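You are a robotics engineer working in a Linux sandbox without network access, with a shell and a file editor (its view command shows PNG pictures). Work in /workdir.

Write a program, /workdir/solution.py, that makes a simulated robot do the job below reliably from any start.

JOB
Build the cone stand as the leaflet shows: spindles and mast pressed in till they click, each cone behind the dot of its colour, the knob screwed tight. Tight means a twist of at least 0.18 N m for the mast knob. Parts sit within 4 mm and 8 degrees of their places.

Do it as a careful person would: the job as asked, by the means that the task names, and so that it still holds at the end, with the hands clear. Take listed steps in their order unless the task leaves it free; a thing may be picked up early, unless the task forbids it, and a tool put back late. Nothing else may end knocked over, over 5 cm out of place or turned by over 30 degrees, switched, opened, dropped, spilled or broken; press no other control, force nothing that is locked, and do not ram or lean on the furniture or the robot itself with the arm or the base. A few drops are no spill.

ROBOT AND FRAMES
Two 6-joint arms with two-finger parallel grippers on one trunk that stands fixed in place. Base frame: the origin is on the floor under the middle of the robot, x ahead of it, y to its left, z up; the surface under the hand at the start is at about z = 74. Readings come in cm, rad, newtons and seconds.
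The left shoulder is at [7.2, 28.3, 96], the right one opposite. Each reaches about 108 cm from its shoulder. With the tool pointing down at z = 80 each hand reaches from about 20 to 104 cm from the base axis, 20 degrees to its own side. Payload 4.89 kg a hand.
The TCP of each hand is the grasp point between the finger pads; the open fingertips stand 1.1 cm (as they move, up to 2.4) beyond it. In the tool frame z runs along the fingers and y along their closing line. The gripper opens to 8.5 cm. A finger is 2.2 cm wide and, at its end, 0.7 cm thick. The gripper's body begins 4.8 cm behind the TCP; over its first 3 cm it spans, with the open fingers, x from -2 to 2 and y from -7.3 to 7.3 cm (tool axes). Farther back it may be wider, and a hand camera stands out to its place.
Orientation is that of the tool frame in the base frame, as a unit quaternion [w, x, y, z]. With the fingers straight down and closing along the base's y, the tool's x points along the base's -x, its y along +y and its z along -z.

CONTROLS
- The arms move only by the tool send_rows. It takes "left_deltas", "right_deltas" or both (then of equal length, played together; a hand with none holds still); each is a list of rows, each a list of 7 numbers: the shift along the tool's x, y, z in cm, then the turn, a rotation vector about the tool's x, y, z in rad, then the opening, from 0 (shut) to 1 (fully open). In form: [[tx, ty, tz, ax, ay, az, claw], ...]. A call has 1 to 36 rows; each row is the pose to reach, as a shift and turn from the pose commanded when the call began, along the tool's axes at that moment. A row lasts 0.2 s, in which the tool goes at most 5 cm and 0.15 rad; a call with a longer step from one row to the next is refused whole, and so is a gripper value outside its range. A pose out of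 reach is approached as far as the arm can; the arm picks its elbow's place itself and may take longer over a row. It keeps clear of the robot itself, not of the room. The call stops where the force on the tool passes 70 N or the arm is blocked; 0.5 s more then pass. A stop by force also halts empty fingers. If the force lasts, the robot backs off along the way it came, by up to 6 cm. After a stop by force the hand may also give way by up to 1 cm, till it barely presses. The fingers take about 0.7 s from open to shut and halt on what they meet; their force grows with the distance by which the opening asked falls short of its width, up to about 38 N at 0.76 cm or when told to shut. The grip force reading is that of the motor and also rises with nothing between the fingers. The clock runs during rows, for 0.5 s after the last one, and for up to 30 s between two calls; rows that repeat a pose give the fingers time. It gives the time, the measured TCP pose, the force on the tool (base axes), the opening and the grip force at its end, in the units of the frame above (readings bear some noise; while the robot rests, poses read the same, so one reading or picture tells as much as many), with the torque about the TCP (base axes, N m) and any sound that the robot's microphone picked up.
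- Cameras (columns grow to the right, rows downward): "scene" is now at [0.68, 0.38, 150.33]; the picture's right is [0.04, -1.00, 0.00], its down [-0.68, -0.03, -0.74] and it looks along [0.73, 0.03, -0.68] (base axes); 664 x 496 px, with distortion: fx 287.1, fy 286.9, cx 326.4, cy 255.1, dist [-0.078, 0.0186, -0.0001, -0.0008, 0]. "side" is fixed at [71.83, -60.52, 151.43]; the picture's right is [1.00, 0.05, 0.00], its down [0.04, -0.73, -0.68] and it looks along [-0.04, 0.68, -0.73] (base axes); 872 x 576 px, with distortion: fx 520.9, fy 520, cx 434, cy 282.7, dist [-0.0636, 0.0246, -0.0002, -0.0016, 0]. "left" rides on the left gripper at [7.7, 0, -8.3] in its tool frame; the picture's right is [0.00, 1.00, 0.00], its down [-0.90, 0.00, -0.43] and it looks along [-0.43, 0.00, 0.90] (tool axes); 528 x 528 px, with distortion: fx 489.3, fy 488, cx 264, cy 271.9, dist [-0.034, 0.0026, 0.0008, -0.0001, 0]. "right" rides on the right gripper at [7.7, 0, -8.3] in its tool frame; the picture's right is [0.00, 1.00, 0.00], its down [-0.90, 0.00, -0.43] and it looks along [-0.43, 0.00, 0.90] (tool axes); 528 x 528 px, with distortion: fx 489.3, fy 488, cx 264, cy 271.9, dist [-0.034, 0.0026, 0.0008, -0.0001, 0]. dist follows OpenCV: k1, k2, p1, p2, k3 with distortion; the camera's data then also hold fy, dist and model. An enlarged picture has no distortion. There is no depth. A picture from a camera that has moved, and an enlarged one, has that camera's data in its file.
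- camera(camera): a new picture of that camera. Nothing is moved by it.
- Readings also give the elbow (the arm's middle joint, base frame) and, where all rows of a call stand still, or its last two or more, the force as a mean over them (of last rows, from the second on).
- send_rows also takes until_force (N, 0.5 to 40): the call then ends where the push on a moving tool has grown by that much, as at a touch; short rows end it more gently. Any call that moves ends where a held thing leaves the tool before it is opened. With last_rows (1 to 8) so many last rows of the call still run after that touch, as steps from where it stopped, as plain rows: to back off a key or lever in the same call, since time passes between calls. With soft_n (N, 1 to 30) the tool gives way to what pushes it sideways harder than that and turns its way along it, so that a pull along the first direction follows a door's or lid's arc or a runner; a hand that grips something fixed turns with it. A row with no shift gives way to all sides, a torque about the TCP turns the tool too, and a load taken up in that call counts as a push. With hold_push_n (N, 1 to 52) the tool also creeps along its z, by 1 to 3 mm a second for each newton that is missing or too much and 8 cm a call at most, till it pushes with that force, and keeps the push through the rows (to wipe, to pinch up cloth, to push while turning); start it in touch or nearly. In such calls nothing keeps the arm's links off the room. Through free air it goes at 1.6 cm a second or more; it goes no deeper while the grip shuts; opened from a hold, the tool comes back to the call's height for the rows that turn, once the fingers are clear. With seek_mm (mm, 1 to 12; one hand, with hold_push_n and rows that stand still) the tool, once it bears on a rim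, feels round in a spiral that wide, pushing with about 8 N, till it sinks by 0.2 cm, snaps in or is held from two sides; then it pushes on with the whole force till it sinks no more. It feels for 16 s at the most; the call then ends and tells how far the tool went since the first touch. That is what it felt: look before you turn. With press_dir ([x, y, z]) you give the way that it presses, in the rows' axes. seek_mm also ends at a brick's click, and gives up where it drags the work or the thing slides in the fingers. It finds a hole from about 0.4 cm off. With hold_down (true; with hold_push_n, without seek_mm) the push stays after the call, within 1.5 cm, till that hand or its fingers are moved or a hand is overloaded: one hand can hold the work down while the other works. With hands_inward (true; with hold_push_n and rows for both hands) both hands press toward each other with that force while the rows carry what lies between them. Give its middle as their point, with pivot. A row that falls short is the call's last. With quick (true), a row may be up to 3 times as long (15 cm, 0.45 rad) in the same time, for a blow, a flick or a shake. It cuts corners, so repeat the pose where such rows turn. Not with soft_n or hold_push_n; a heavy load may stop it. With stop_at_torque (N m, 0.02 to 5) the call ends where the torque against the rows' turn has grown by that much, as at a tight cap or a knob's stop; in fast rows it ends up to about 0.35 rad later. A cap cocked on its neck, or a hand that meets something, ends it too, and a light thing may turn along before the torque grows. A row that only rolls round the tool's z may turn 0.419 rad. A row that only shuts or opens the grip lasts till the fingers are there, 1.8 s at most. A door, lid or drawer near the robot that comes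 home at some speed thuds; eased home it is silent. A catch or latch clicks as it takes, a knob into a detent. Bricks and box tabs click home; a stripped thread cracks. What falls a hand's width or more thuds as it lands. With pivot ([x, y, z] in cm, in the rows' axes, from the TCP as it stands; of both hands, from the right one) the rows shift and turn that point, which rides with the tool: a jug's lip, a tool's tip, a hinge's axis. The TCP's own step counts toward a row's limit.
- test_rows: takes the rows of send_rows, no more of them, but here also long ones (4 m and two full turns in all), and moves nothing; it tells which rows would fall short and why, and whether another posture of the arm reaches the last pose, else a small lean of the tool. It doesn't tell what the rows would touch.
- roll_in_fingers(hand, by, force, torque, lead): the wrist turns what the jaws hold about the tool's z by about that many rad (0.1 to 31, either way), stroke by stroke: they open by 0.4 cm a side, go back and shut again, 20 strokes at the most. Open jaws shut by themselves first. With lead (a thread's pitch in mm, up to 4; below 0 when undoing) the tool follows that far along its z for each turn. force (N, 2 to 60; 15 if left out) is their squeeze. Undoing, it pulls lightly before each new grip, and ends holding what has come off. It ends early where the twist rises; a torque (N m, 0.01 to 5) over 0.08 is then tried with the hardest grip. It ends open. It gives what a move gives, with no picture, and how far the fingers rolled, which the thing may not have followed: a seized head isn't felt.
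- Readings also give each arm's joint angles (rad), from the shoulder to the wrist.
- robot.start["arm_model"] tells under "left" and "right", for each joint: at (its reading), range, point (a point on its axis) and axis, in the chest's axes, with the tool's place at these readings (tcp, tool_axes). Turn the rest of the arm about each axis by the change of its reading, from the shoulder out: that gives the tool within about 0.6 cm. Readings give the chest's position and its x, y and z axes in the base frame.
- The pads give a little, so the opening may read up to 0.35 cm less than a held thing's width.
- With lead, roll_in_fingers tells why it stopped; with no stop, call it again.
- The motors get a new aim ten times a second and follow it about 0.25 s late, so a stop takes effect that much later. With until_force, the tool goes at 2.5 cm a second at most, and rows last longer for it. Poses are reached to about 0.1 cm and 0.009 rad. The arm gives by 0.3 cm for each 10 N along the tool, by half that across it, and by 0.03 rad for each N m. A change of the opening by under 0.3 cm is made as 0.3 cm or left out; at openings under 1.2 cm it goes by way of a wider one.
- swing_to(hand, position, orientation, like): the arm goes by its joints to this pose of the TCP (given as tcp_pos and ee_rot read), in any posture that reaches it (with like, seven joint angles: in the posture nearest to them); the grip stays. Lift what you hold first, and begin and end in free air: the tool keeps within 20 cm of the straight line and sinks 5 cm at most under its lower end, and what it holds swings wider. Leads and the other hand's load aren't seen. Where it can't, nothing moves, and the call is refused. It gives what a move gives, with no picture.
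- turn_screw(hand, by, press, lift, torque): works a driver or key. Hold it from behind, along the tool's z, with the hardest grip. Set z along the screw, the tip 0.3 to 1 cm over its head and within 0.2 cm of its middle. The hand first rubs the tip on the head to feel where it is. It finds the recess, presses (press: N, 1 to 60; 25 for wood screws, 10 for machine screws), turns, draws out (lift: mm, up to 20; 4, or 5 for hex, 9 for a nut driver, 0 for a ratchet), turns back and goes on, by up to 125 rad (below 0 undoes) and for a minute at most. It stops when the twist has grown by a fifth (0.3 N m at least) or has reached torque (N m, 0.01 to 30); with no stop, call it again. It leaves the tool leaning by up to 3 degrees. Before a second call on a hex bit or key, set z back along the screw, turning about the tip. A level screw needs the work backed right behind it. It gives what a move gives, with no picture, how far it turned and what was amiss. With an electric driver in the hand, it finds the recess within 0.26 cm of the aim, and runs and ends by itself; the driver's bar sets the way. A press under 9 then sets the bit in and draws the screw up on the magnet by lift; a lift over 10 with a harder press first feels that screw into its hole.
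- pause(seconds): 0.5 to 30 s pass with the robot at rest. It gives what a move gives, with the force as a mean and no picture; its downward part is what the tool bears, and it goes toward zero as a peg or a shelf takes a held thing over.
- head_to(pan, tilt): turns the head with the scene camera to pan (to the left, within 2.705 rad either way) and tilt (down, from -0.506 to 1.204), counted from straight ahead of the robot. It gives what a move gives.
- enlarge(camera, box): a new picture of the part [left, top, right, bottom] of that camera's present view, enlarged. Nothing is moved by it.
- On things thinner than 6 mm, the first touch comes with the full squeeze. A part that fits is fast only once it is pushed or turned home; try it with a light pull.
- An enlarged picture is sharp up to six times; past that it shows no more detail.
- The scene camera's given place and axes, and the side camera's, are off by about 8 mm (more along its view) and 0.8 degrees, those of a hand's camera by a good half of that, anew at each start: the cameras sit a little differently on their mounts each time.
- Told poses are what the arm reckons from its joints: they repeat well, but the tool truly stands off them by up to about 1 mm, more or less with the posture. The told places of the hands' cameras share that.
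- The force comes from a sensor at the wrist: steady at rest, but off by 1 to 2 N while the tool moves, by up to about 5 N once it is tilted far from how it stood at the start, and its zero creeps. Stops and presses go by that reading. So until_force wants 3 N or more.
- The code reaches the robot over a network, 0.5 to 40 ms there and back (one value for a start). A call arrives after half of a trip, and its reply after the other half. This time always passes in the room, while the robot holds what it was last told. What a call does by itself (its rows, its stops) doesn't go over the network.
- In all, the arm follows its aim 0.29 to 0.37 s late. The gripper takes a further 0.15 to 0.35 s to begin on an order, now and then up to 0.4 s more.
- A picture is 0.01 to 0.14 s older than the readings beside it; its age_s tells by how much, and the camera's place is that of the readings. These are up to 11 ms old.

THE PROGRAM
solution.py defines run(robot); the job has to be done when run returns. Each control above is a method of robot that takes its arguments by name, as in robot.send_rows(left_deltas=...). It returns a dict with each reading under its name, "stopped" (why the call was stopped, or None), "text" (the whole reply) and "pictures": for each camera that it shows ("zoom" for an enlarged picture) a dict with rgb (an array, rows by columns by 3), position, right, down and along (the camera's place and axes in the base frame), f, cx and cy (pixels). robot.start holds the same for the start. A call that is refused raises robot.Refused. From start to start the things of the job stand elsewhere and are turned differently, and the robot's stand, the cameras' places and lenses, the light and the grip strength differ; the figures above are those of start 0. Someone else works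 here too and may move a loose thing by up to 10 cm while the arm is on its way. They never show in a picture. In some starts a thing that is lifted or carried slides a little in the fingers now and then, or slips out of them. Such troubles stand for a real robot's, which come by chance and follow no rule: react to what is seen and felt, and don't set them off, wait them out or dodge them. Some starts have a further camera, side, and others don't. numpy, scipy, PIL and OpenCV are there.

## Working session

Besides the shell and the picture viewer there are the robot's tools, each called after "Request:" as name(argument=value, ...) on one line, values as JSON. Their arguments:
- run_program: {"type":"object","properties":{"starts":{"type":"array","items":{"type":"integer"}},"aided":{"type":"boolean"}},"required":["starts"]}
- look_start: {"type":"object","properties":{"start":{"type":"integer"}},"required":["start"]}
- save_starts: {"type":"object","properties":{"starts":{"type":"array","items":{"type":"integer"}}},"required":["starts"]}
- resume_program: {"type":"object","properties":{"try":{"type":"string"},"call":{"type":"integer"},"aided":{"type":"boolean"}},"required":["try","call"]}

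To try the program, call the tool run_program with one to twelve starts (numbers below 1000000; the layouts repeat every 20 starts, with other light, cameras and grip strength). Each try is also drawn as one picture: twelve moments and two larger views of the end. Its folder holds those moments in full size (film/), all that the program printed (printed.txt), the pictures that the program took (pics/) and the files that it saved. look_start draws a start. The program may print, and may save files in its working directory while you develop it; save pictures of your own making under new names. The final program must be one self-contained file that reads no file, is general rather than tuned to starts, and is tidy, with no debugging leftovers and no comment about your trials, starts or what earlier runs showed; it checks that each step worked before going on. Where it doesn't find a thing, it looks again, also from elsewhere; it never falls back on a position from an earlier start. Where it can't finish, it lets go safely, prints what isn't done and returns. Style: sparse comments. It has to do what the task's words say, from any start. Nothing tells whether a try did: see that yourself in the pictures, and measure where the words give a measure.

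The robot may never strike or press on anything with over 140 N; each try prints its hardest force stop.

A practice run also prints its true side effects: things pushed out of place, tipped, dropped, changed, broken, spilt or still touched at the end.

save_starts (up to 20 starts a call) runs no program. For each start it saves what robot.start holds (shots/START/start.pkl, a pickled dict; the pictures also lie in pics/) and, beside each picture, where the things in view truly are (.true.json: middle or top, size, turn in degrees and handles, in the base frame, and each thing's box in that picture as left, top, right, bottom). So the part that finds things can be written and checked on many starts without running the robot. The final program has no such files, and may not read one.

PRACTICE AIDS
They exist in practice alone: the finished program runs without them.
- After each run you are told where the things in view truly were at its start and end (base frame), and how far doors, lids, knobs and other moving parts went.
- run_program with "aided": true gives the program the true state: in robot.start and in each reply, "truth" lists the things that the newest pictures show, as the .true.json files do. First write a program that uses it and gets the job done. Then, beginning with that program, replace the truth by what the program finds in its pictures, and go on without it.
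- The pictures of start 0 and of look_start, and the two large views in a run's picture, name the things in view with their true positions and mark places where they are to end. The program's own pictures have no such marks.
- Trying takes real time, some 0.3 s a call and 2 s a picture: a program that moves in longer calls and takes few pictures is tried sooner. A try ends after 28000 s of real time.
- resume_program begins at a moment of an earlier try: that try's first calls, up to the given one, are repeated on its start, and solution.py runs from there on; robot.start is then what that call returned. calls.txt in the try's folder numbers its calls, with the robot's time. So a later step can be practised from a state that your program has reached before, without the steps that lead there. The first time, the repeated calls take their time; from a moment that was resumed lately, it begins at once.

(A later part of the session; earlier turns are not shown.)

```bash
cd /workdir && cat src/a_geometry.py src/b_shapes.py
```

```text
"""Builds the cone stand as its leaflet shows. Lengths are in cm, angles in rad."""
import contextlib
import functools
import itertools
import re

import cv2
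import numpy as np
from scipy import ndimage
from scipy.optimize import least_squares
from scipy.spatial.transform import Rotation

UP = np.array([0., 0., 1.])
FLAT = np.array([1., 1., 0.])
DOWN = np.diag([-1., 1., -1.])
TABLE_MIDDLE = np.array([70., 0, 74])


class Trouble(Exception):
    """A step went wrong and may be tried again."""


class BaseMoved(Trouble):
    pass


class GiveUp(Trouble):
    pass


def turn(vector):
    return Rotation.from_rotvec(vector).as_matrix()


def rotvec(matrix):
    return Rotation.from_matrix(matrix).as_rotvec()


def spin(angle):
    return turn([0, 0, angle])


def pitch(angle):
    return turn([0, angle, 0])


def norm(vectors):
    return np.linalg.norm(vectors, axis=-1)


def unit(vectors):
    return vectors / (norm(vectors)[..., None] + 1e-12)


def wrap(angle):
    return (angle + np.pi) % (2 * np.pi) - np.pi


def swing(start, end):
    """The shortest rotation vector between two directions."""
    axis = np.cross(start, end)
    return unit(axis) * np.arctan2(norm(axis), start @ end)


def angle_between(first, second):
    return np.arccos(np.clip(first @ second, -1, 1))


def first(items):
    return items[0]


class Pose:
    def __init__(self, p=(0, 0, 0), R=np.eye(3)):
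        self.p, self.R = np.array(p, float), R

    def __matmul__(self, other):
        return Pose(self.place(other.p), self.R @ other.R)

    @property
    def axis(self):
        return self.R[:, 2]

    def inverse(self):
        return Pose(-self.p @ self.R, self.R.T)

    def place(self, points):
        return np.asarray(points) @ self.R.T + self.p

    def local(self, points):
        return (points - self.p) @ self.R

    def shifted(self, shift):
        return Pose(self.p + shift, self.R)

    def raised(self, height):
        return self.shifted(height * UP)

    def at_height(self, z):
        return self.raised(z - self.p[2])


def turns(count):
    return [Pose(R=spin(2 * np.pi * k / count)) for k in range(count)]


# Shapes. Each part's origin is the middle of its foot, with z along its axis.

def circle(radius, z, count):
    angle = (np.arange(count) + 0.5) * 2 * np.pi / count
    return np.c_[radius * np.cos(angle), radius * np.sin(angle), np.full(count, z)]


def line(start, end, spacing):
    count = int(np.clip(norm(end - start) / spacing, 3, 20))
    share = (np.arange(count) + 0.5) / count
    return start + share[:, None] * (end - start), np.tile(unit(end - start), (count, 1))


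class Drum:
    """An upright frustum; with no height, a circle drawn on a face."""

    def __init__(self, low, high, radius, top_radius=None, at=(0, 0), rims=(0, 1)):
        self.z, self.r, self.at = (low, high), (radius, top_radius or radius), np.r_[at, 0.]
        self.solid = high > low
        self.rims = rims if self.solid else (0,)

    def gap(self, points):
        z = points[..., 2]
        out = np.hypot(points[..., 0] - self.at[0], points[..., 1] - self.at[1])
        return np.maximum(out - np.interp(z, self.z, self.r), np.maximum(self.z[0] - z, z - self.z[1]))

    def edges(self, eye):
        for k in self.rims:
            rim = circle(self.r[k], self.z[k], int(16 + 10 * self.r[k]))
            yield rim + self.at, unit(np.cross(UP, rim))
        x, y, z = eye - self.at
        if self.z[1] - self.z[0] > 0.5:
            slope = np.diff(self.r)[0] / np.diff(self.z)[0]
            cosine = (self.r[0] + slope * (z - self.z[0])) / max(np.hypot(x, y), 1e-6)
            for side in (-1, 1) if abs(cosine) < 1 else ():
                out = spin(np.arctan2(y, x) + side * np.arccos(cosine))[:, 0]
                yield line(*(self.at + r * out + h * UP for h, r in zip(self.z, self.r)), 0.3)

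    def skin(self, spacing):
        rings = [(r, self.z[1]) for r in np.arange(0, self.r[1], spacing)]
        rings += np.linspace(*zip(self.r, self.z), int(np.diff(self.z)[0] / spacing) + 2).tolist()
        return np.vstack([circle(r, z, int(7 * r / spacing) + 1) for r, z in rings]) + self.at

    def probes(self, margin):
        heights = np.interp([0.2, 0.5, 0.8], [0, 1], self.z)
        radii = np.interp(heights, self.z, self.r)
        radii = radii + margin if margin else radii * 0.6
        return np.vstack([circle(r, z, 6) for r, z in zip(radii, heights)]) + self.at


class Block:
    """An upright box; with no height, a rectangle drawn on a face."""

    def __init__(self, low, high, length, width=None, at=(0, 0)):
        self.half = np.array([length, width or length, high - low]) / 2
        self.middle = np.r_[at, (low + high) / 2]
        self.solid = high > low

    def gap(self, points):
        out = np.abs(points - self.middle) - self.half
        return np.maximum(np.maximum(out[..., 0], out[..., 1]), out[..., 2])

    def edges(self, eye):
        corners = np.unique(list(itertools.product(*zip(-self.half, self.half))), axis=0)
        for start, end in itertools.combinations(corners, 2):
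            if np.count_nonzero(start - end) == 1 and norm(start - end) > 0.5:
                yield line(self.middle + start, self.middle + end, 0.35)

    def skin(self, spacing):
        axes = [np.linspace(-h, h, int(2 * h / spacing) + 2) for h in self.half]
        points = np.stack(np.meshgrid(*axes), -1).reshape(-1, 3) + self.middle
        return points[self.gap(points) > -1e-6]

    def probes(self, margin):
        shares = np.array([s for s in itertools.product((-1, -0.4, 0.4, 1), (-1, 1), (-0.4, 0.6))])
        shares[:, 1] *= 1 if margin else np.sign(shares[:, 0] ** 2 - 0.5) * 0.3 + 0.7
        shares = shares if self.half[0] >= self.half[1] else shares[:, [1, 0, 2]]
        return self.middle + shares * (self.half + FLAT * (margin or -0.3 * np.sqrt(self.half.min())))


class Shape:
    """A union of drums and blocks; the first is the body that has the colour."""

    def __init__(self, *pieces, colour=None, spacing=0.3):
        self.pieces, self.colour = pieces, colour
        self.solids = [piece for piece in pieces if piece.solid]
        self.skin = np.vstack([piece.skin(spacing) for piece in self.solids])
        self.bounds = self.skin.min(0), self.skin.max(0)
        self.middle = np.mean(self.bounds, 0)
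        self.radius = norm(self.skin - self.middle).max() + 0.1

    def colour_at(self, pose):
        """Polished metal mirrors what is round it while it stands, and the ceiling when it lies."""
        return 'white' if self.colour == 'metal' and pose.axis[2] < 0.9 else self.colour

    def edges(self, eye):
        return [np.vstack(column) for column in zip(*(e for piece in self.pieces for e in piece.edges(eye)))]

    def contains(self, points, margin):
        inside = np.ones(points.shape[:-1], bool)
        for k in range(3):
            inside &= np.abs(points[..., k] - self.middle[k]) < self.bounds[1][k] - self.middle[k] + margin
        inside[inside] = np.min([piece.gap(points[inside]) for piece in self.solids], 0) < margin
        return inside


class Group:
    """Shapes fixed to one another."""

    def __init__(self, members):
        self.members = members
        skin = np.vstack([pose.place(shape.skin) for shape, pose in members])
        self.middle = (skin.min(0) + skin.max(0)) / 2
        self.radius = norm(skin - self.middle).max()

    def edges(self, eye):
        found = [(pose, *shape.edges(pose.local(eye))) for shape, pose in self.members]
        return np.vstack([pose.place(p) for pose, p, _ in found]), np.vstack([t @ pose.R.T for pose, _, t in found])

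    def contains(self, points, margin):
        return np.any([shape.contains(pose.local(points), margin) for shape, pose in self.members], 0)


class Squeezed:
    """A soft shape, scaled along its axes."""

    def __init__(self, shape, scale):
        self.shape, self.scale, self.middle, self.radius = shape, np.array(scale), shape.middle, shape.radius

    def edges(self, eye):
        return [vectors * self.scale for vectors in self.shape.edges(eye / self.scale)]

    def contains(self, points, margin):
        return self.shape.contains(points / self.scale, margin)


FULL_OPENING = 8.5
PALM = Shape(Block(-8, -5.3, 4, 14.6), Drum(-16, -8, 4.2), Block(-11.8, -7.7, 17, 4, at=(2.4, 0)), spacing=0.9)
TOP_TILTS = np.arange(-3, 4) * 0.15
ALL_TILTS = np.arange(-19, 21) * np.pi / 20


def fingertip(width):
    """How far the fingertips stand beyond the TCP."""
    return 1.1 + 0.91 * (np.sqrt(5.715 ** 2 - (width / 2 - 0.45) ** 2) - 4.27)


@functools.lru_cache(maxsize=64)
def fingers(width, opening):
    """The room that the fingers take on their way between two openings."""
    tip, sweep, pieces = fingertip(width), (opening - width) / 2, []
    for side in -1, 1:
        for low, high, breadth, thickness in ((tip - 0.6, tip, 2.2, 0.7), (tip - 4, tip - 0.6, 2.2, 1.45),
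                                              (-4.8, tip - 3.9, 3.6, 3.1)):
            pieces.append(Block(low, high, breadth, thickness + sweep, at=(0, side * (width + sweep + thickness) / 2)))
    return Shape(*pieces, spacing=0.5)


class Grip:
    """The tool's pose in a part's frame that puts a point of the part at some depth between the fingers."""

    def __init__(self, point, R, width, depth, room):
        self.point, self.width, self.depth = point, width, depth
        self.opening = min(width + room, FULL_OPENING)
        self.pose = Pose(point - R[:, 2] * (fingertip(width) - depth), R)

    def fits(self, width):
        return abs(width - self.width) < 0.35 + 0.08 * min(self.width, 4)


class Kind:
    """A kind of part. Heights count from its foot.

    bands: the heights at which it can be gripped, the usual one first, each with its width there
    depth, play: how far behind the fingertips that height lies, and how much higher it may be held
    entry: how far above its seat it meets what it goes onto or into
    sides: in how many turns about its axis it is alike
    rests: the tilts of its axis at which it can lie when it has fallen
    held: its shape as it shows in the hand
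    pusher: the opening with which the fingertips bear on its top"""

    def __init__(self, name, shape, bands, depth, play, entry, sides=24, rests=(), held=None, pusher=0., squeeze=0.,
                 clicks=False):
        self.name, self.shape, self.held, self.length = name, shape, held or shape, shape.bounds[1][2]
        self.bands, self.width, self.depth, self.play, self.entry = bands, bands[0][1], depth, play, entry
        self.sides, self.alike, self.rests = sides, turns(sides), rests
        self.pusher, self.squeeze, self.clicks = pusher, squeeze, clicks

    def resting(self, tilt):
        """Its pose on the origin at this tilt."""
        skin = self.shape.skin @ pitch(tilt).T
        return Pose(-(pitch(tilt) @ self.shape.middle) * FLAT - skin[:, 2].min() * UP, pitch(tilt))

    def stances(self, z, tilt):
        """The poses that look different in which it rests at height z with this tilt."""
        headings = turns(int(14 * self.shape.radius) + 8)
        if abs(np.sin(tilt)) < 0.01:
            headings = {1: headings, 4: turns(12)[:3]}.get(self.sides, turns(1))
        return [heading.raised(z) @ self.resting(tilt) for heading in headings]

    def approaches(self, tilts):
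        return [turned.R @ DOWN @ pitch(tilt) for turned in turns(2 if self.sides == 1 else 1) for tilt in tilts]

    def grips(self, upright):
        """Grips from above, or for a fallen part from any side and, if it is round and short, by its two ends."""
        bands, tilts = (self.bands[:1], TOP_TILTS) if upright else (self.bands, ALL_TILTS)
        grips = [Grip(height * UP, R, width, self.depth, room)
                 for (height, width), R, room in itertools.product(bands, self.approaches(tilts), (1.7, 0.9))]
        if not upright and self.sides > 4 and self.rests and self.length < FULL_OPENING - 0.2:
            grips += [Grip(self.shape.middle + [0, aside, 0], pitch(np.pi / 2) @ spin(twist), self.length, 0.5, 1)
                      for aside in (-0.9, -0.5, 0, 0.5, 0.9) for twist in (np.pi / 2, -np.pi / 2)]
        return [grip for grip in grips if not PALM.contains(grip.pose.local(self.shape.skin), 0.3).any()]

    def pushes(self):
        return [Grip(self.length * UP, R, self.pusher, 0, 0) for R in self.approaches(TOP_TILTS)]


PLATE, SOCKET_TOP, SHOULDER, CONE_TOP = 1.6, 5.6, 15.0, 10.7
HOLES = [(u, -1.4) for u in (-7.5, 0, 7.5)]
DOTS = [(u, -5.2) for u in (-7.5, 0, 7.5)]
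SOCKET = (0, 3.9)
CONE_COLOURS = 'red', 'yellow', 'blue'

BASE = Shape(Block(0, PLATE, 23, 12), Block(PLATE, SOCKET_TOP, 3, at=SOCKET),
             Block(SOCKET_TOP, SOCKET_TOP, 1.45, at=SOCKET),
             *(Drum(PLATE, PLATE, 0.43, at=hole) for hole in HOLES),
             *(Drum(PLATE, PLATE, 0.55, at=dot) for dot in DOTS), colour='white')
BASE_MARKS = np.array([(*mark, PLATE) for mark in HOLES + DOTS] + [(*SOCKET, SOCKET_TOP)])

ROD = Drum(1.2, 7.75, 0.6, rims=(0,)), Drum(7.75, 8.2, 0.6, 0.42, rims=(1,))
SPINDLE = Kind('spindle', Shape(*ROD, Drum(0, 1.2, 0.4, rims=()), colour='white'),
               bands=[(6.7, 1.2), (4.6, 1.2), (2, 1.2)], depth=1, play=0.2, entry=1.2, rests=[np.pi / 2], clicks=True,
               held=Shape(*ROD, Drum(0.25, 1.2, 0.4, rims=(0,)), Drum(0, 0.25, 0.28, 0.4, rims=(0,))))
FELT = Shape(Drum(0, 0.6, 2.8, 2.77), Drum(0.6, 0.6, 0.66), colour='black')
PAD = Kind('felt pad', FELT, bands=[(0.3, 5.4)], depth=0.8, play=0.7, entry=7, pusher=2.2, squeeze=5.05,
           held=Squeezed(FELT, [0.988, 0.92, 1]))
HOLDER = Kind('cone holder', Shape(Drum(0, 2.8, 1.55, 1.28, rims=(0,)), Drum(2.8, 3.1, 1.28, 1.15, rims=(1,)),
                                   Drum(3.1, 3.1, 0.655), Drum(0, 0, 0.655), colour='grey'),
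              bands=[(1.5, 2.95)], depth=0.8, play=0.6, entry=6.4, rests=[1.667, np.pi], pusher=1.6)
CONES = {colour: Kind(f'{colour} cone',
                      Shape(Drum(0.35, 7.55, 2.6, 2.2, rims=(0,)), Drum(7.55, 7.85, 2.2, 2.05, rims=(1,)),
                            Drum(0, 0.35, 2.68, rims=(0,)), Drum(7.85, 8.5, 1.25, rims=(1,)), Drum(8.5, 8.5, 0.82),
                            colour=colour),
                      bands=[(6.6, 4.75), (4.3, 4.95), (2, 5.15)], depth=1, play=0.6, entry=6.4, rests=[1.635, np.pi])
         for colour in CONE_COLOURS}
MAST = Kind('mast', Shape(Block(0, SHOULDER, 1.38), Block(SHOULDER, 17.05, 0.98), Drum(17.05, 17.9, 0.28, rims=()),
                          Drum(17.9, 18.1, 0.28, 0.21, rims=(1,)), colour='metal'),
            bands=[(13.7, 1.4), (11, 1.4), (8.5, 1.4), (6, 1.4)], depth=1, play=0.2, entry=4, sides=4,
            rests=[np.pi / 2], clicks=True)
GUIDE = Kind('thread guide', Shape(Block(0, 1.1, 1.6, 18, at=(5.25, 0)), Block(0, 1.1, 3.3, 1.58, at=(2.8, 0)),
                                   Block(0, 2.2, 2.36), Block(2.2, 2.2, 1.06), Block(0, 0, 1.06), colour='teal'),
             bands=[(1.3, 2.4)], depth=0.9, play=0.6, entry=3.1, sides=1, rests=[np.pi / 2, 2.92], pusher=1.3)
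KNOB = Kind('knob', Shape(Drum(0.45, 1.6, 1.39, 1.37), Drum(0, 0.45, 0.83, rims=(0,)), Drum(1.6, 1.6, 0.335),
                          Drum(0, 0, 0.335), colour='black'),
            bands=[(1.05, 2.7)], depth=0.5, play=0.4, entry=0.9, rests=[np.pi / 2, np.pi])
KIT = {**dict.fromkeys(CONES.values(), 1), MAST: 1, PAD: 3, SPINDLE: 3, HOLDER: 3, GUIDE: 1, KNOB: 1}
STANDS = {PAD: Shape(Drum(-0.8, 0, 1.6)), MAST: Shape(Block(0, 2.7, 3))}
MAST_IN_STAND = Shape(*MAST.shape.pieces, *STANDS[MAST].pieces, colour='metal')


class Part:
    def __init__(self, kind):
        self.kind, self.shape = kind, kind.shape
        self.pose, self.seat = None, None
        self.last_seen, self.hunts, self.tried_grips = None, 0, []

    def lose(self, near):
        self.pose, self.last_seen, self.hunts = None, near, 0

    @property
    def middle(self):
        return self.pose.place(self.shape.middle)

    @property
    def upright(self):
        return self.pose.axis[2] > 0.9

    @property
    def span(self):
        heights = self.pose.place(self.shape.skin)[:, 2]
        return heights.min(), heights.max()
```

```bash
cd /workdir && cat src/c_vision.py src/d_hand.py
```

```text
# Vision

MOUNT = Pose([7.67, 0, -8.26], pitch(np.radians(-25.5)) @ spin(np.pi / 2))
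SIGHT = np.r_[0.08, 0.16, 0.28, np.arange(0.45, 70, 0.35)]
PROFILE = np.arange(-14, 14.1, 0.5)
WIDE = 8, 4, 2, 1, 0.8

# Ranges of log(red / green), log(blue / green) and log(brightness), each less that of the mat.
COLOURS = {'mat': ((-0.17, -0.12, -2), (0.14, 0.1, 0.7)),
           'white': ((0.17, 0.03, -0.3), (0.43, 0.25, 3)),
           'grey': ((0.16, 0.06, -3), (0.43, 0.28, 0.6)),
           'black': ((0.18, 0.06, -3), (0.43, 0.28, 0.1)),
           'metal': ((0.12, -0.2, -3), (0.55, 0.25, 3)),
           'red': ((0.65, -0.15, -3), (3, 0.4, 3)),
           'yellow': ((0.2, -3, -3), (0.8, -0.25, 3)),
           'blue': ((-0.5, 0.35, -3), (0.25, 3, 3)),
           'teal': ((-3, 0.05, -3), (-0.15, 0.33, 3))}


def sample(image, pixels):
    flat = pixels.reshape(-1, pixels.shape[-2], 2).astype(np.float32)
    values = cv2.remap(image, flat, None, cv2.INTER_LINEAR, borderMode=cv2.BORDER_REPLICATE)
    return values.reshape(pixels.shape[:-1] + image.shape[2:])


class View:
    """A hand camera's picture. The mount is the hand's, so a later calibration applies to it too."""

    def __init__(self, hand, picture):
        axes = np.array([picture['right'], picture['down'], picture['along']]).T
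        self.hand, self.tool = hand, Pose(hand.pose.p, turn(rotvec(axes @ MOUNT.R.T)))
        self.fingers = fingers(hand.width, hand.width)
        self.focal = np.array([picture['f'], picture['fy']])
        self.centre = np.array([picture['cx'], picture['cy']])
        self.dist = picture['dist']
        rgb = cv2.GaussianBlur(picture['rgb'].astype(np.float32), (0, 0), 0.7)
        self.size = np.array(rgb.shape[1::-1])
        self.slopes = [cv2.Scharr(rgb, -1, *d, scale=1 / 32) for d in ((1, 0), (0, 1))]
        self.grain = max(1.5, 2 * np.median(norm(self.slopes[0])))
        logs = np.log(rgb + 12)
        self.tones = np.dstack([logs[..., 0] - logs[..., 1], logs[..., 2] - logs[..., 1], logs.mean(-1)])

    def past_fingers(self, dimmed=()):
        """1 where the view is free, 0 on the fingers and a half on the dimmed bodies."""
        free = np.ones(self.size[::-1], np.float32)
        for shape, pose in [*dimmed, (self.fingers, self.tool)]:
            for piece in shape.solids:
                corners = self.project(pose.place(piece.skin(9 if isinstance(piece, Block) else 0.8)))
                cv2.fillConvexPoly(free, cv2.convexHull(np.int32(corners)), 0.5 * (shape is not self.fingers))
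        return free

    def mask(self, colour):
        low, high = self.hand.mat_tone + np.array(COLOURS[colour])
        return cv2.inRange(self.tones, low, high).astype(np.float32) / 255

    def directions(self, blur):
        """Each pixel's edge direction, as the cosine and sine of twice its angle, faded where edges are weak."""
        gx, gy = self.slopes
        xx, yy, xy = (cv2.GaussianBlur((a * b).sum(-1), (0, 0), blur) for a, b in ((gx, gx), (gy, gy), (gx, gy)))
        return np.float32(np.dstack([xx - yy, 2 * xy]) / (xx + yy + 6 * self.grain ** 2)[..., None])

    @property
    def camera(self):
        return self.tool @ self.hand.mount

    def project(self, points, camera=None):
        q = (camera or self.camera).local(points)
        depth = np.maximum(q[..., 2], 0.1)
        x, y = np.clip(q[..., 0] / depth, -2, 2), np.clip(q[..., 1] / depth, -2, 2)
        k1, k2, p1, p2, _ = self.dist
        r = x * x + y * y
        gain = 1 + r * (k1 + k2 * r) + 2 * (p1 * y + p2 * x)
        return np.stack([x * gain + p2 * r, y * gain + p1 * r], -1) * self.focal + self.centre

    def framed(self, pixels):
        inside = (pixels > 3) & (pixels < self.size - 4)
        return inside[..., 0] & inside[..., 1]

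    def hidden(self, points, bodies, margin):
        sight = unit(self.camera.p - points)
        covered = np.zeros(len(points), bool)
        for shape, pose in bodies:
            offset = pose.place(shape.middle) - points
            along = (offset * sight).sum(1)
            near = norm(offset - np.maximum(along, 0)[:, None] * sight) < shape.radius + margin
            if near.any():
                steps = SIGHT[(SIGHT > along[near].min() - shape.radius) & (SIGHT < along[near].max() + shape.radius)]
                rays = pose.local(points[near])[:, None] + steps[:, None] * (sight[near] @ pose.R)[:, None]
                covered[near] |= shape.contains(rays, margin).any(1)
        return covered

    def outline(self, shape, pose, others=None):
        """The visible edge points, their normals in the picture, and the share that nothing else hides."""
        points, tangents = shape.edges(pose.local(self.camera.p))
        points, tangents = pose.place(points), tangents @ pose.R.T
        own = ~self.hidden(points, [(shape, pose)], -0.02)
        points, tangents = points[own], tangents[own]
        pixels = self.project(points)
        along = (self.project(points + 0.01 * tangents) - pixels) * 100
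        keep = self.framed(pixels) & (norm(along) > 2)
        if others is not None:
            keep[keep] = ~self.hidden(points[keep], [(self.fingers, self.tool), *others], 0.08)
        return points[keep], unit(along[keep])[:, ::-1] * [1, -1], keep.mean()

    def peaks(self, pixels, normals):
        """Places and strengths of the picture's edges along each normal."""
        places = pixels[:, None] + PROFILE[:, None] * normals[:, None]
        gx, gy = (sample(slope, places) for slope in self.slopes)
        nx, ny = normals.T[..., None, None]
        across, along = norm(gx * nx + gy * ny), norm(gy * nx - gx * ny)
        before, value, after = across[:, :-4], across[:, 2:-2], across[:, 4:]
        is_peak = (value >= across[:, 1:-3]) & (value > across[:, 3:-1]) & (value > before) & (value > after)
        offset = PROFILE[2:-2] + 0.5 * (after - before) / np.maximum(2 * value - before - after, 1e-3) * is_peak
        strength = value ** 2 / (value ** 2 + self.grain ** 2 + 4 * along[:, 2:-2] ** 2)
        return offset, is_peak * strength ** 2 * (value / (value.max(1, keepdims=True) + 1e-3)) ** 0.25


class Sighting:
    """A pose, with how well its edges match in the two views that suit it best: all, and in the worst direction."""

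    def __init__(self, pose, matches=()):
        self.pose, self.matches = pose, [match for match, _ in matches]
        self.match, self.worst = np.mean(sorted(matches)[-2:], 0) if matches else (0, 0)


def by_direction(normals):
    """How much each edge point counts toward each of eight directions in the picture."""
    return (normals @ circle(1, 0, 16)[:8, :2].T) ** 4 + 1e-4


def fit(shape, guess, views, slack, others=(), frame=np.eye(3), pivot=None, widths=(4, 2, 1, 0.8), seen=0.2):
    """Moves the shape till its edges lie on those of the pictures that show at least the share seen of them.

    slack is the expected error of the guess: shifts along, then turns about, the axes of frame."""
    slack = np.array(slack, float)
    pivot = guess.place(shape.middle) if pivot is None else pivot
    state = np.zeros(6)

    def posed(change):
        shift, twist = (change * slack).reshape(2, 3) @ frame.T
        return Pose(pivot + shift, turn(twist)) @ guess.shifted(-pivot)

    for width in widths:
        pose, nudged, rows = posed(state), [posed(state + d) for d in np.eye(6) * 0.01], {}
        for view in views:
            points, normals, share = view.outline(shape, pose, others)
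            if len(points) >= 12 and share >= seen:
                pixels, local = view.project(points), pose.local(points)
                moved = view.project(np.array([other.place(local) for other in nudged]))
                rows[view] = normals, ((moved - pixels) * normals).sum(-1).T * 100, *view.peaks(pixels, normals)
        if not rows:
            return Sighting(guess)
        views = list(rows)
        normals, slopes, offsets, strengths = (np.vstack(column) for column in zip(*rows.values()))
        step = np.zeros(6)
        for _ in range(6):
            pull = strengths * np.exp(-0.5 * ((offsets - (slopes @ step)[:, None]) / width) ** 2)
            total = pull.sum(1) + 1e-9
            weighted = slopes.T * total / (total + 0.15) / max(width, 1.5) ** 2
            target = (pull * offsets).sum(1) / total
            step = np.linalg.solve(weighted @ slopes + np.eye(6), weighted @ target - state)
        state = state + step
    facing = by_direction(normals)
    cuts = np.cumsum([len(row[0]) for row in rows.values()])[:-1]
    return Sighting(posed(state), [(match.mean(), (match @ weights / weights.sum(0)).min())
                                   for match, weights in zip(np.split(pull.max(1), cuts), np.split(facing, cuts))])


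def square_grid(half, step):
    ticks = np.arange(-int(half / step), int(half / step) + 1) * step
    return np.stack(np.meshgrid(ticks, ticks, 0), -1).reshape(-1, 3)


def agreement(directions, pixels, normals):
    """For each set of pixels, how well the picture's edges there lie across the normals."""
    (nx, ny), weights = normals.T, by_direction(normals)
    edges = sample(directions, pixels).reshape(len(pixels), -1)
    scores = edges * np.c_[nx * nx - ny * ny, 2 * nx * ny].ravel() @ np.repeat(weights / weights.sum(0), 2, 0)
    return (scores.mean(1) + scores.min(1)) / 2


def search(shape, view, stances, centre, radius, known=(), barred=None, count=6):
    """The poses that look most like the shape: one of the stances, its body shifted to within radius of centre."""
    coarse = 2.5 if shape is BASE else 1
    mask, directions = view.mask(shape.colour_at(stances[0])), view.directions(coarse)
    colour = cv2.GaussianBlur(mask * view.past_fingers(known), (0, 0), 1)
    core, halo = (shape.pieces[0].probes(margin) for margin in (0, 0.9))
    stances = [stance.shifted(-stance.place(core.mean(0)) * FLAT) for stance in stances]

    tile = min(radius, 2)
    tiles = square_grid(radius + tile - 0.01, 2 * tile) + centre * FLAT
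    middles = tiles + stances[0].place(core.mean(0))
    pixels, scales = view.project(middles), view.focal[0] / norm(middles - view.camera.p)
    to_colour = sample(cv2.distanceTransform(np.uint8(colour < 0.5), cv2.DIST_L2, 3), pixels) / scales
    shown = (np.abs(pixels / view.size - 0.5) < 0.55).all(1) & (to_colour < 4)
    tiles = tiles[shown & (barred[cells(tiles)] < 6) if barred is not None else shown]
    spots = tiles[:, None, None] + square_grid(tile, min(0.5 * coarse, 1))[:, None]
    promising = []
    for stance in stances if len(tiles) else ():
        inside, outside = (sample(colour, view.project(spots + stance.place(p))).mean(-1) for p in (core, halo))
        ranks = np.where(inside > 0.35, inside - 0.6 * outside, 0).max(1)
        promising += [(rank, stance.shifted(shift)) for rank, shift in zip(ranks, tiles) if rank > 0]

    hits = []
    for _, pose in sorted(promising, key=lambda item: -item[0])[:150 if shape is BASE else 500]:
        points, normals, share = view.outline(shape, pose)
        if len(points) < 20 or share < 0.4:
            continue
        every = len(points) // 80 + 1
        points, normals = np.vstack([points[::every], pose.place(core)]), normals[::every]
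        shifts = square_grid(tile, max(0.07, 1.5 * coarse * norm(points.mean(0) - view.camera.p) / view.focal[0]))
        pixels = view.project(points)
        slopes = np.array([view.project(points + axis) - pixels for axis in np.eye(3)]).reshape(3, -1)
        edge, body = np.split(pixels + (shifts @ slopes).reshape(len(shifts), -1, 2), [len(normals)], 1)
        score = agreement(directions, edge, normals) * share * np.sqrt(sample(colour, body).mean(1))
        if barred is not None:
            score *= barred[cells(pose.place(shape.middle) + shifts)] == 0
        hits.append((score.max(), pose.shifted(shifts[score.argmax()])))

    best = []
    for score, pose in sorted(hits, key=lambda item: -item[0]):
        rivals = sum(norm(pose.place(shape.middle) - other.place(shape.middle)) < 1.5 for other in best)
        if score > 0.08 and len(best) < count and rivals < (1 if len(stances) == 1 else 3):
            best.append(pose)
    return best


def triangulate(shape, pose, seen_in, views, others):
    """Shifts and tips a pose in the ways that one view cannot tell apart, till it suits the other views."""
    middle = pose.place(shape.middle)
    ray = unit(middle - seen_in.camera.p)
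    across = unit(np.cross(ray, seen_in.camera.R[:, 0]))
    tips = square_grid(0.45, min(0.3 / shape.radius, 0.1))[:, :2] @ [across, np.cross(ray, across)]
    changes = np.array([np.r_[depth * ray, tip] for depth in np.arange(-3.5, 2, 0.25) for tip in tips])
    scores = -0.1 * norm(changes[:, 3:])
    for view in views:
        points, normals, share = view.outline(shape, pose, others)
        if view is not seen_in and share > 0.3:
            points, normals = (rows[::len(rows) // 60 + 1] for rows in (points, normals))
            pixels = view.project(points)
            moves = [*np.eye(3)[:, None], *np.cross(np.eye(3)[:, None], points - middle)]
            slopes = np.array([view.project(points + 0.01 * move) - pixels for move in moves]).reshape(6, -1) * 100
            scores += agreement(view.directions(1.5), pixels + (changes @ slopes).reshape(len(changes), -1, 2), normals)
    shift, tip = changes[scores.argmax()].reshape(2, 3)
    return Pose(middle + shift, turn(tip)) @ pose.shifted(-middle)


def follow_slide(shape, pose, pivot, view):
    """Finds a part that is held at pivot, where it may have slid up or down in the fingers, or swung between them.

    One view tells little along its own direction, so the plainest kind of slide that fits is taken."""
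    across = view.tool.R[:, 1]
    frame = np.c_[np.cross(across, -UP), across, -UP]

    def score(sighting):
        return (sighting.match + sighting.worst) / 2

    def best_fit(drops, swings, leeway):
        starts = [Pose(pivot - drop * UP, turn(angle * across)) for drop in drops for angle in swings]
        return max((fit(shape, start @ pose.shifted(-pivot), [view], [0.04, 0.08, leeway[0], 0.008, leeway[1], 0.005],
                        frame=frame, pivot=start.p) for start in starts), key=score)

    drops, swings = np.arange(-2, 4) * 0.4, np.arange(-4, 5) * 0.08
    best = best_fit([0], [0], (0.06, 0.004))
    for sighting, gain in (best_fit(drops, [0], (0.3, 0.004)), 0.06), (best_fit([0], swings, (0.08, 0.04)), 0.08):
        best = sighting if score(sighting) > score(best) + gain else best
    if score(best) < 0.28:
        both = best_fit(drops, 1.5 * swings, (0.3, 0.06))
        best = both if score(both) > score(best) + 0.15 else best
    return best


def tint(shape, pose, view):
    """The share of the shape's body that has its colour."""
    pixels = view.project(pose.place(shape.pieces[0].probes(0)))
    return sample(view.mask(shape.colour_at(pose)), pixels).mean()


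# The arms

ROLL_LIMIT = 2.8
LINK_SKIN = 6.5 * np.vstack([-UP, circle(0.7, -0.7, 6), circle(1, 0, 8)])


class Hand:
    def __init__(self, robot, side):
        self.robot, self.side, self.reply = robot, side, robot.start
        self.opening = min(self.width, FULL_OPENING)
        self.mount, self.mat_tone = MOUNT, None
        self.load, self.grip, self.hold = None, None, None
        self.sounds = []

        model = robot.start['arm_model'][side]
        joints, tcp = (np.array(model[key]) + robot.start['chest position'] for key in ('point', 'tcp'))
        across = np.array(model['axis'][1]) * np.sign(model['axis'][1][1])
        axis = np.array(model['tool_axes'])[:, 2]
        self.shoulder = joints[0]
        self.links = norm(np.cross(joints[[3, 4]] - joints[[1, 3]], across))
        self.wrist_aside = (joints[5] - joints[0]) @ across
        self.wrist_ahead = (tcp - joints[5]) @ unit(np.cross(axis, across))
        self.tool_length = (tcp - joints[5]) @ axis
        self.home = Pose([42, 50 * np.sign(self.shoulder[1]), self.shoulder[2] + 13], DOWN)

    def read(self, name):
        return np.array(self.reply[f'{self.side}_{name}'], float)

    @property
    def pose(self):
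        return Pose(self.read('tcp_pos'), Rotation.from_quat(np.roll(self.read('ee_rot'), -1)).as_matrix())

    @property
    def width(self):
        return float(self.read('gripper_width'))

    @property
    def clicked(self):
        return self.sounds[-1:] in (['snap'], ['click'])

    def carried(self, tool):
        return [(self.load.shape, tool @ self.hold)] if self.load else []

    def joints(self, pose):
        """The wrist's three joints for a tool pose, from the tool back, and the arm's heading."""
        wrist = pose.p - self.tool_length * pose.axis
        x, y, _ = wrist - self.shoulder
        heading = np.arctan2(y, x) - np.arcsin(self.wrist_aside / max(np.hypot(x, y), 15))
        across = np.array([-np.sin(heading), np.cos(heading), 0])
        knuckle = wrist - self.wrist_ahead * unit(np.cross(pose.axis, across))
        return wrist, knuckle, knuckle - self.wrist_aside * across, heading

    def spare_reach(self, pose):
        return self.links.sum() - norm(self.joints(pose)[2] - self.shoulder)

    def headroom(self, pose):
        """How far the tool can sink before the wrist or the forearm comes near the table."""
        return min(joint[2] for joint in self.joints(pose)[:3]) - TABLE_MIDDLE[2] - 9.5

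    def roll(self, pose):
        wrist, knuckle = self.joints(pose)[:2]
        x, y, _ = (knuckle - wrist) @ pose.R
        return np.arctan2(y, x)

    def within_reach(self, pose, spare=0.5):
        while (lack := spare - self.spare_reach(pose)) > 0:
            pose = pose.shifted(-(lack + 0.05) * unit((pose.p - self.shoulder) * FLAT))
        return pose

    def body(self, pose, jaws):
        """Points on the fingers, the gripper, the wrist and the forearm."""
        wrist, knuckle, end, _ = self.joints(pose)
        reach, (upper, fore) = end - self.shoulder, self.links
        along = min((upper ** 2 - fore ** 2) / (2 * norm(reach)) + norm(reach) / 2, upper)
        upward = unit(UP - unit(reach) * unit(reach)[2])
        elbow = self.shoulder + along * unit(reach) + np.sqrt(upper ** 2 - along ** 2) * upward
        chain = [(wrist + 5 * pose.axis, wrist, 2), (wrist, knuckle, 4), (knuckle, end, 5), (end, elbow, 12)]
        links = (np.vstack([np.linspace(*link) for link in chain])[:, None] + LINK_SKIN).reshape(-1, 3)
        return np.vstack([pose.place(jaws.skin), pose.place(PALM.skin), links])

    def path(self, start, end):
        """Poses a row apart. The tool turns the way that keeps the wrist within its range."""
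        ends = []
        for pose in start, end:
            lean = swing(-UP, pose.axis)
            level, heading = turn(-lean) @ pose.R @ DOWN, self.joints(pose)[3]
            ends.append(np.r_[pose.p, lean, heading + wrap(np.arctan2(level[1, 0], level[0, 0]) - heading)])
        change = ends[1] - ends[0]
        count = int(max(norm(change[:3]) / 3.5, (norm(change[3:6]) + abs(change[6])) / 0.135)) + 1
        states = np.linspace(*ends, count + 1)[1:]
        return [self.within_reach(Pose(s[:3], turn(s[3:6]) @ spin(s[6]) @ DOWN)) for s in states]

    def play(self, steps, openings, **options):
        rows = np.c_[np.array(steps, float), np.broadcast_to(openings, len(steps)) / FULL_OPENING]
        try:
            self.reply = self.robot.send_rows(**{f'{self.side}_deltas': rows.tolist()}, **options)
        except self.robot.Refused as refusal:
            raise Trouble(f'a move was refused: {refusal}') from refusal

    def send(self, steps, openings=None, **options):
        """Plays steps, each a shift and a rotation vector in the tool's axes. Tells whether the call was stopped."""
        self.play(steps, self.opening if openings is None else openings, **options)
        for text in self.reply['text'].splitlines():
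            if text.startswith('heard'):
                self.sounds += re.findall('snap|click|pop|crack', text)
        if re.search('leant on|something outside', self.reply['text']):
            self.play([np.r_[2.5 * UP @ self.pose.R, 0, 0, 0]] * 2, self.opening)
            raise Trouble(f'the {self.side} arm touched something')
        return self.reply['stopped'] is not None

    def follow(self, poses, **options):
        back = self.pose.inverse()
        steps = [back @ pose for pose in poses]
        return self.send([np.r_[step.p, rotvec(step.R)] for step in steps], **options)

    def go(self, goal):
        for _ in range(5):
            poses = self.path(self.pose, goal)
            if self.follow(poses[:21] + poses[:21][-1:] * 2):
                raise Trouble(f'the {self.side} hand was stopped: {self.reply["stopped"]}')
            if len(poses) <= 21 and norm(self.pose.p - poses[-1].p) < 0.6:
                return
        raise Trouble(f'the {self.side} hand does not get where it should')

    def settle(self, goal, point=(0, 0, 0), within=0.08):
        """Goes to goal and corrects till the given point of the tool is where it should be."""
        for _ in range(3):
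            error = goal.place(point) - self.pose.place(point)
            if norm(rotvec(goal.R @ self.pose.R.T)) > 0.011 or norm(error) > 1:
                self.go(goal)
            elif norm(error * [1, 1, 0.3]) > within:
                self.follow([self.pose.shifted(error)] * 3)
        if norm((goal.place(point) - self.pose.place(point)) * FLAT) > 0.4:
            raise Trouble(f'the {self.side} hand does not reach its aim')

    def rise(self, z):
        if self.pose.p[2] < z - 0.7:
            self.go(self.pose.at_height(z))

    def lower(self, z, force=5, gently=0.6):
        """Sinks straight to z, slowly over the last stretch, or till it touches. Gives how far it fell short."""
        for _ in range(3):
            pose = self.pose
            drop = min(pose.p[2] - z, self.headroom(pose))
            if drop <= 0:
                break
            fast = max(drop - gently, 0)
            depths = np.r_[np.linspace(0, fast, int(np.ceil(fast / 2)) + 1)[1:],
                           np.linspace(fast, drop, int(np.ceil((drop - fast) / 0.15)) + 1)[1:], drop]
            self.follow([pose.raised(-depth) for depth in depths], until_force=force)
            if 'left the tool' not in (self.reply['stopped'] or '') or self.read('wrist_force')[2] > force / 2:
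                break
        return self.pose.p[2] - z

    def press(self, force, rows=8, way=-UP, **options):
        self.send(np.zeros((rows, 6)), hold_push_n=force, press_dir=(way @ self.pose.R).tolist(), **options)

    def is_fast(self):
        """Pulls lightly, and tells whether the held part stays where it is."""
        z = self.pose.p[2]
        self.press(3.5, rows=5, way=UP)
        return self.pose.p[2] - z < 0.7

    def roll_by(self, angle, **options):
        angles = np.linspace(0, angle, int(abs(angle) / 0.41) + 2)
        self.send([(0, 0, 0, 0, 0, a) for a in [*angles[1:], angle]], **options)

    def set_opening(self, opening):
        if opening != self.opening:
            self.opening = opening
            for _ in range(3):
                if not self.send(np.zeros((1, 6))):
                    break

    def squeeze(self, opening):
        """Closes slowly on a soft part, which a quick grip would bounce off."""
        start, self.opening = self.opening, opening
        for openings in np.linspace(start, opening, 8)[[*range(1, 8), 7, 7]], [opening] * 2:
            self.send(np.zeros((len(openings), 6)), openings)

    def look(self):
        view = View(self, self.robot.camera(camera=self.side)['pictures'][self.side])
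        green = (view.tones[..., 0] < -0.1) & (view.tones[..., 1] < 0.1)
        if self.mat_tone is None and green.any():
            self.mat_tone = np.median(view.tones[green], 0)
        return view
```

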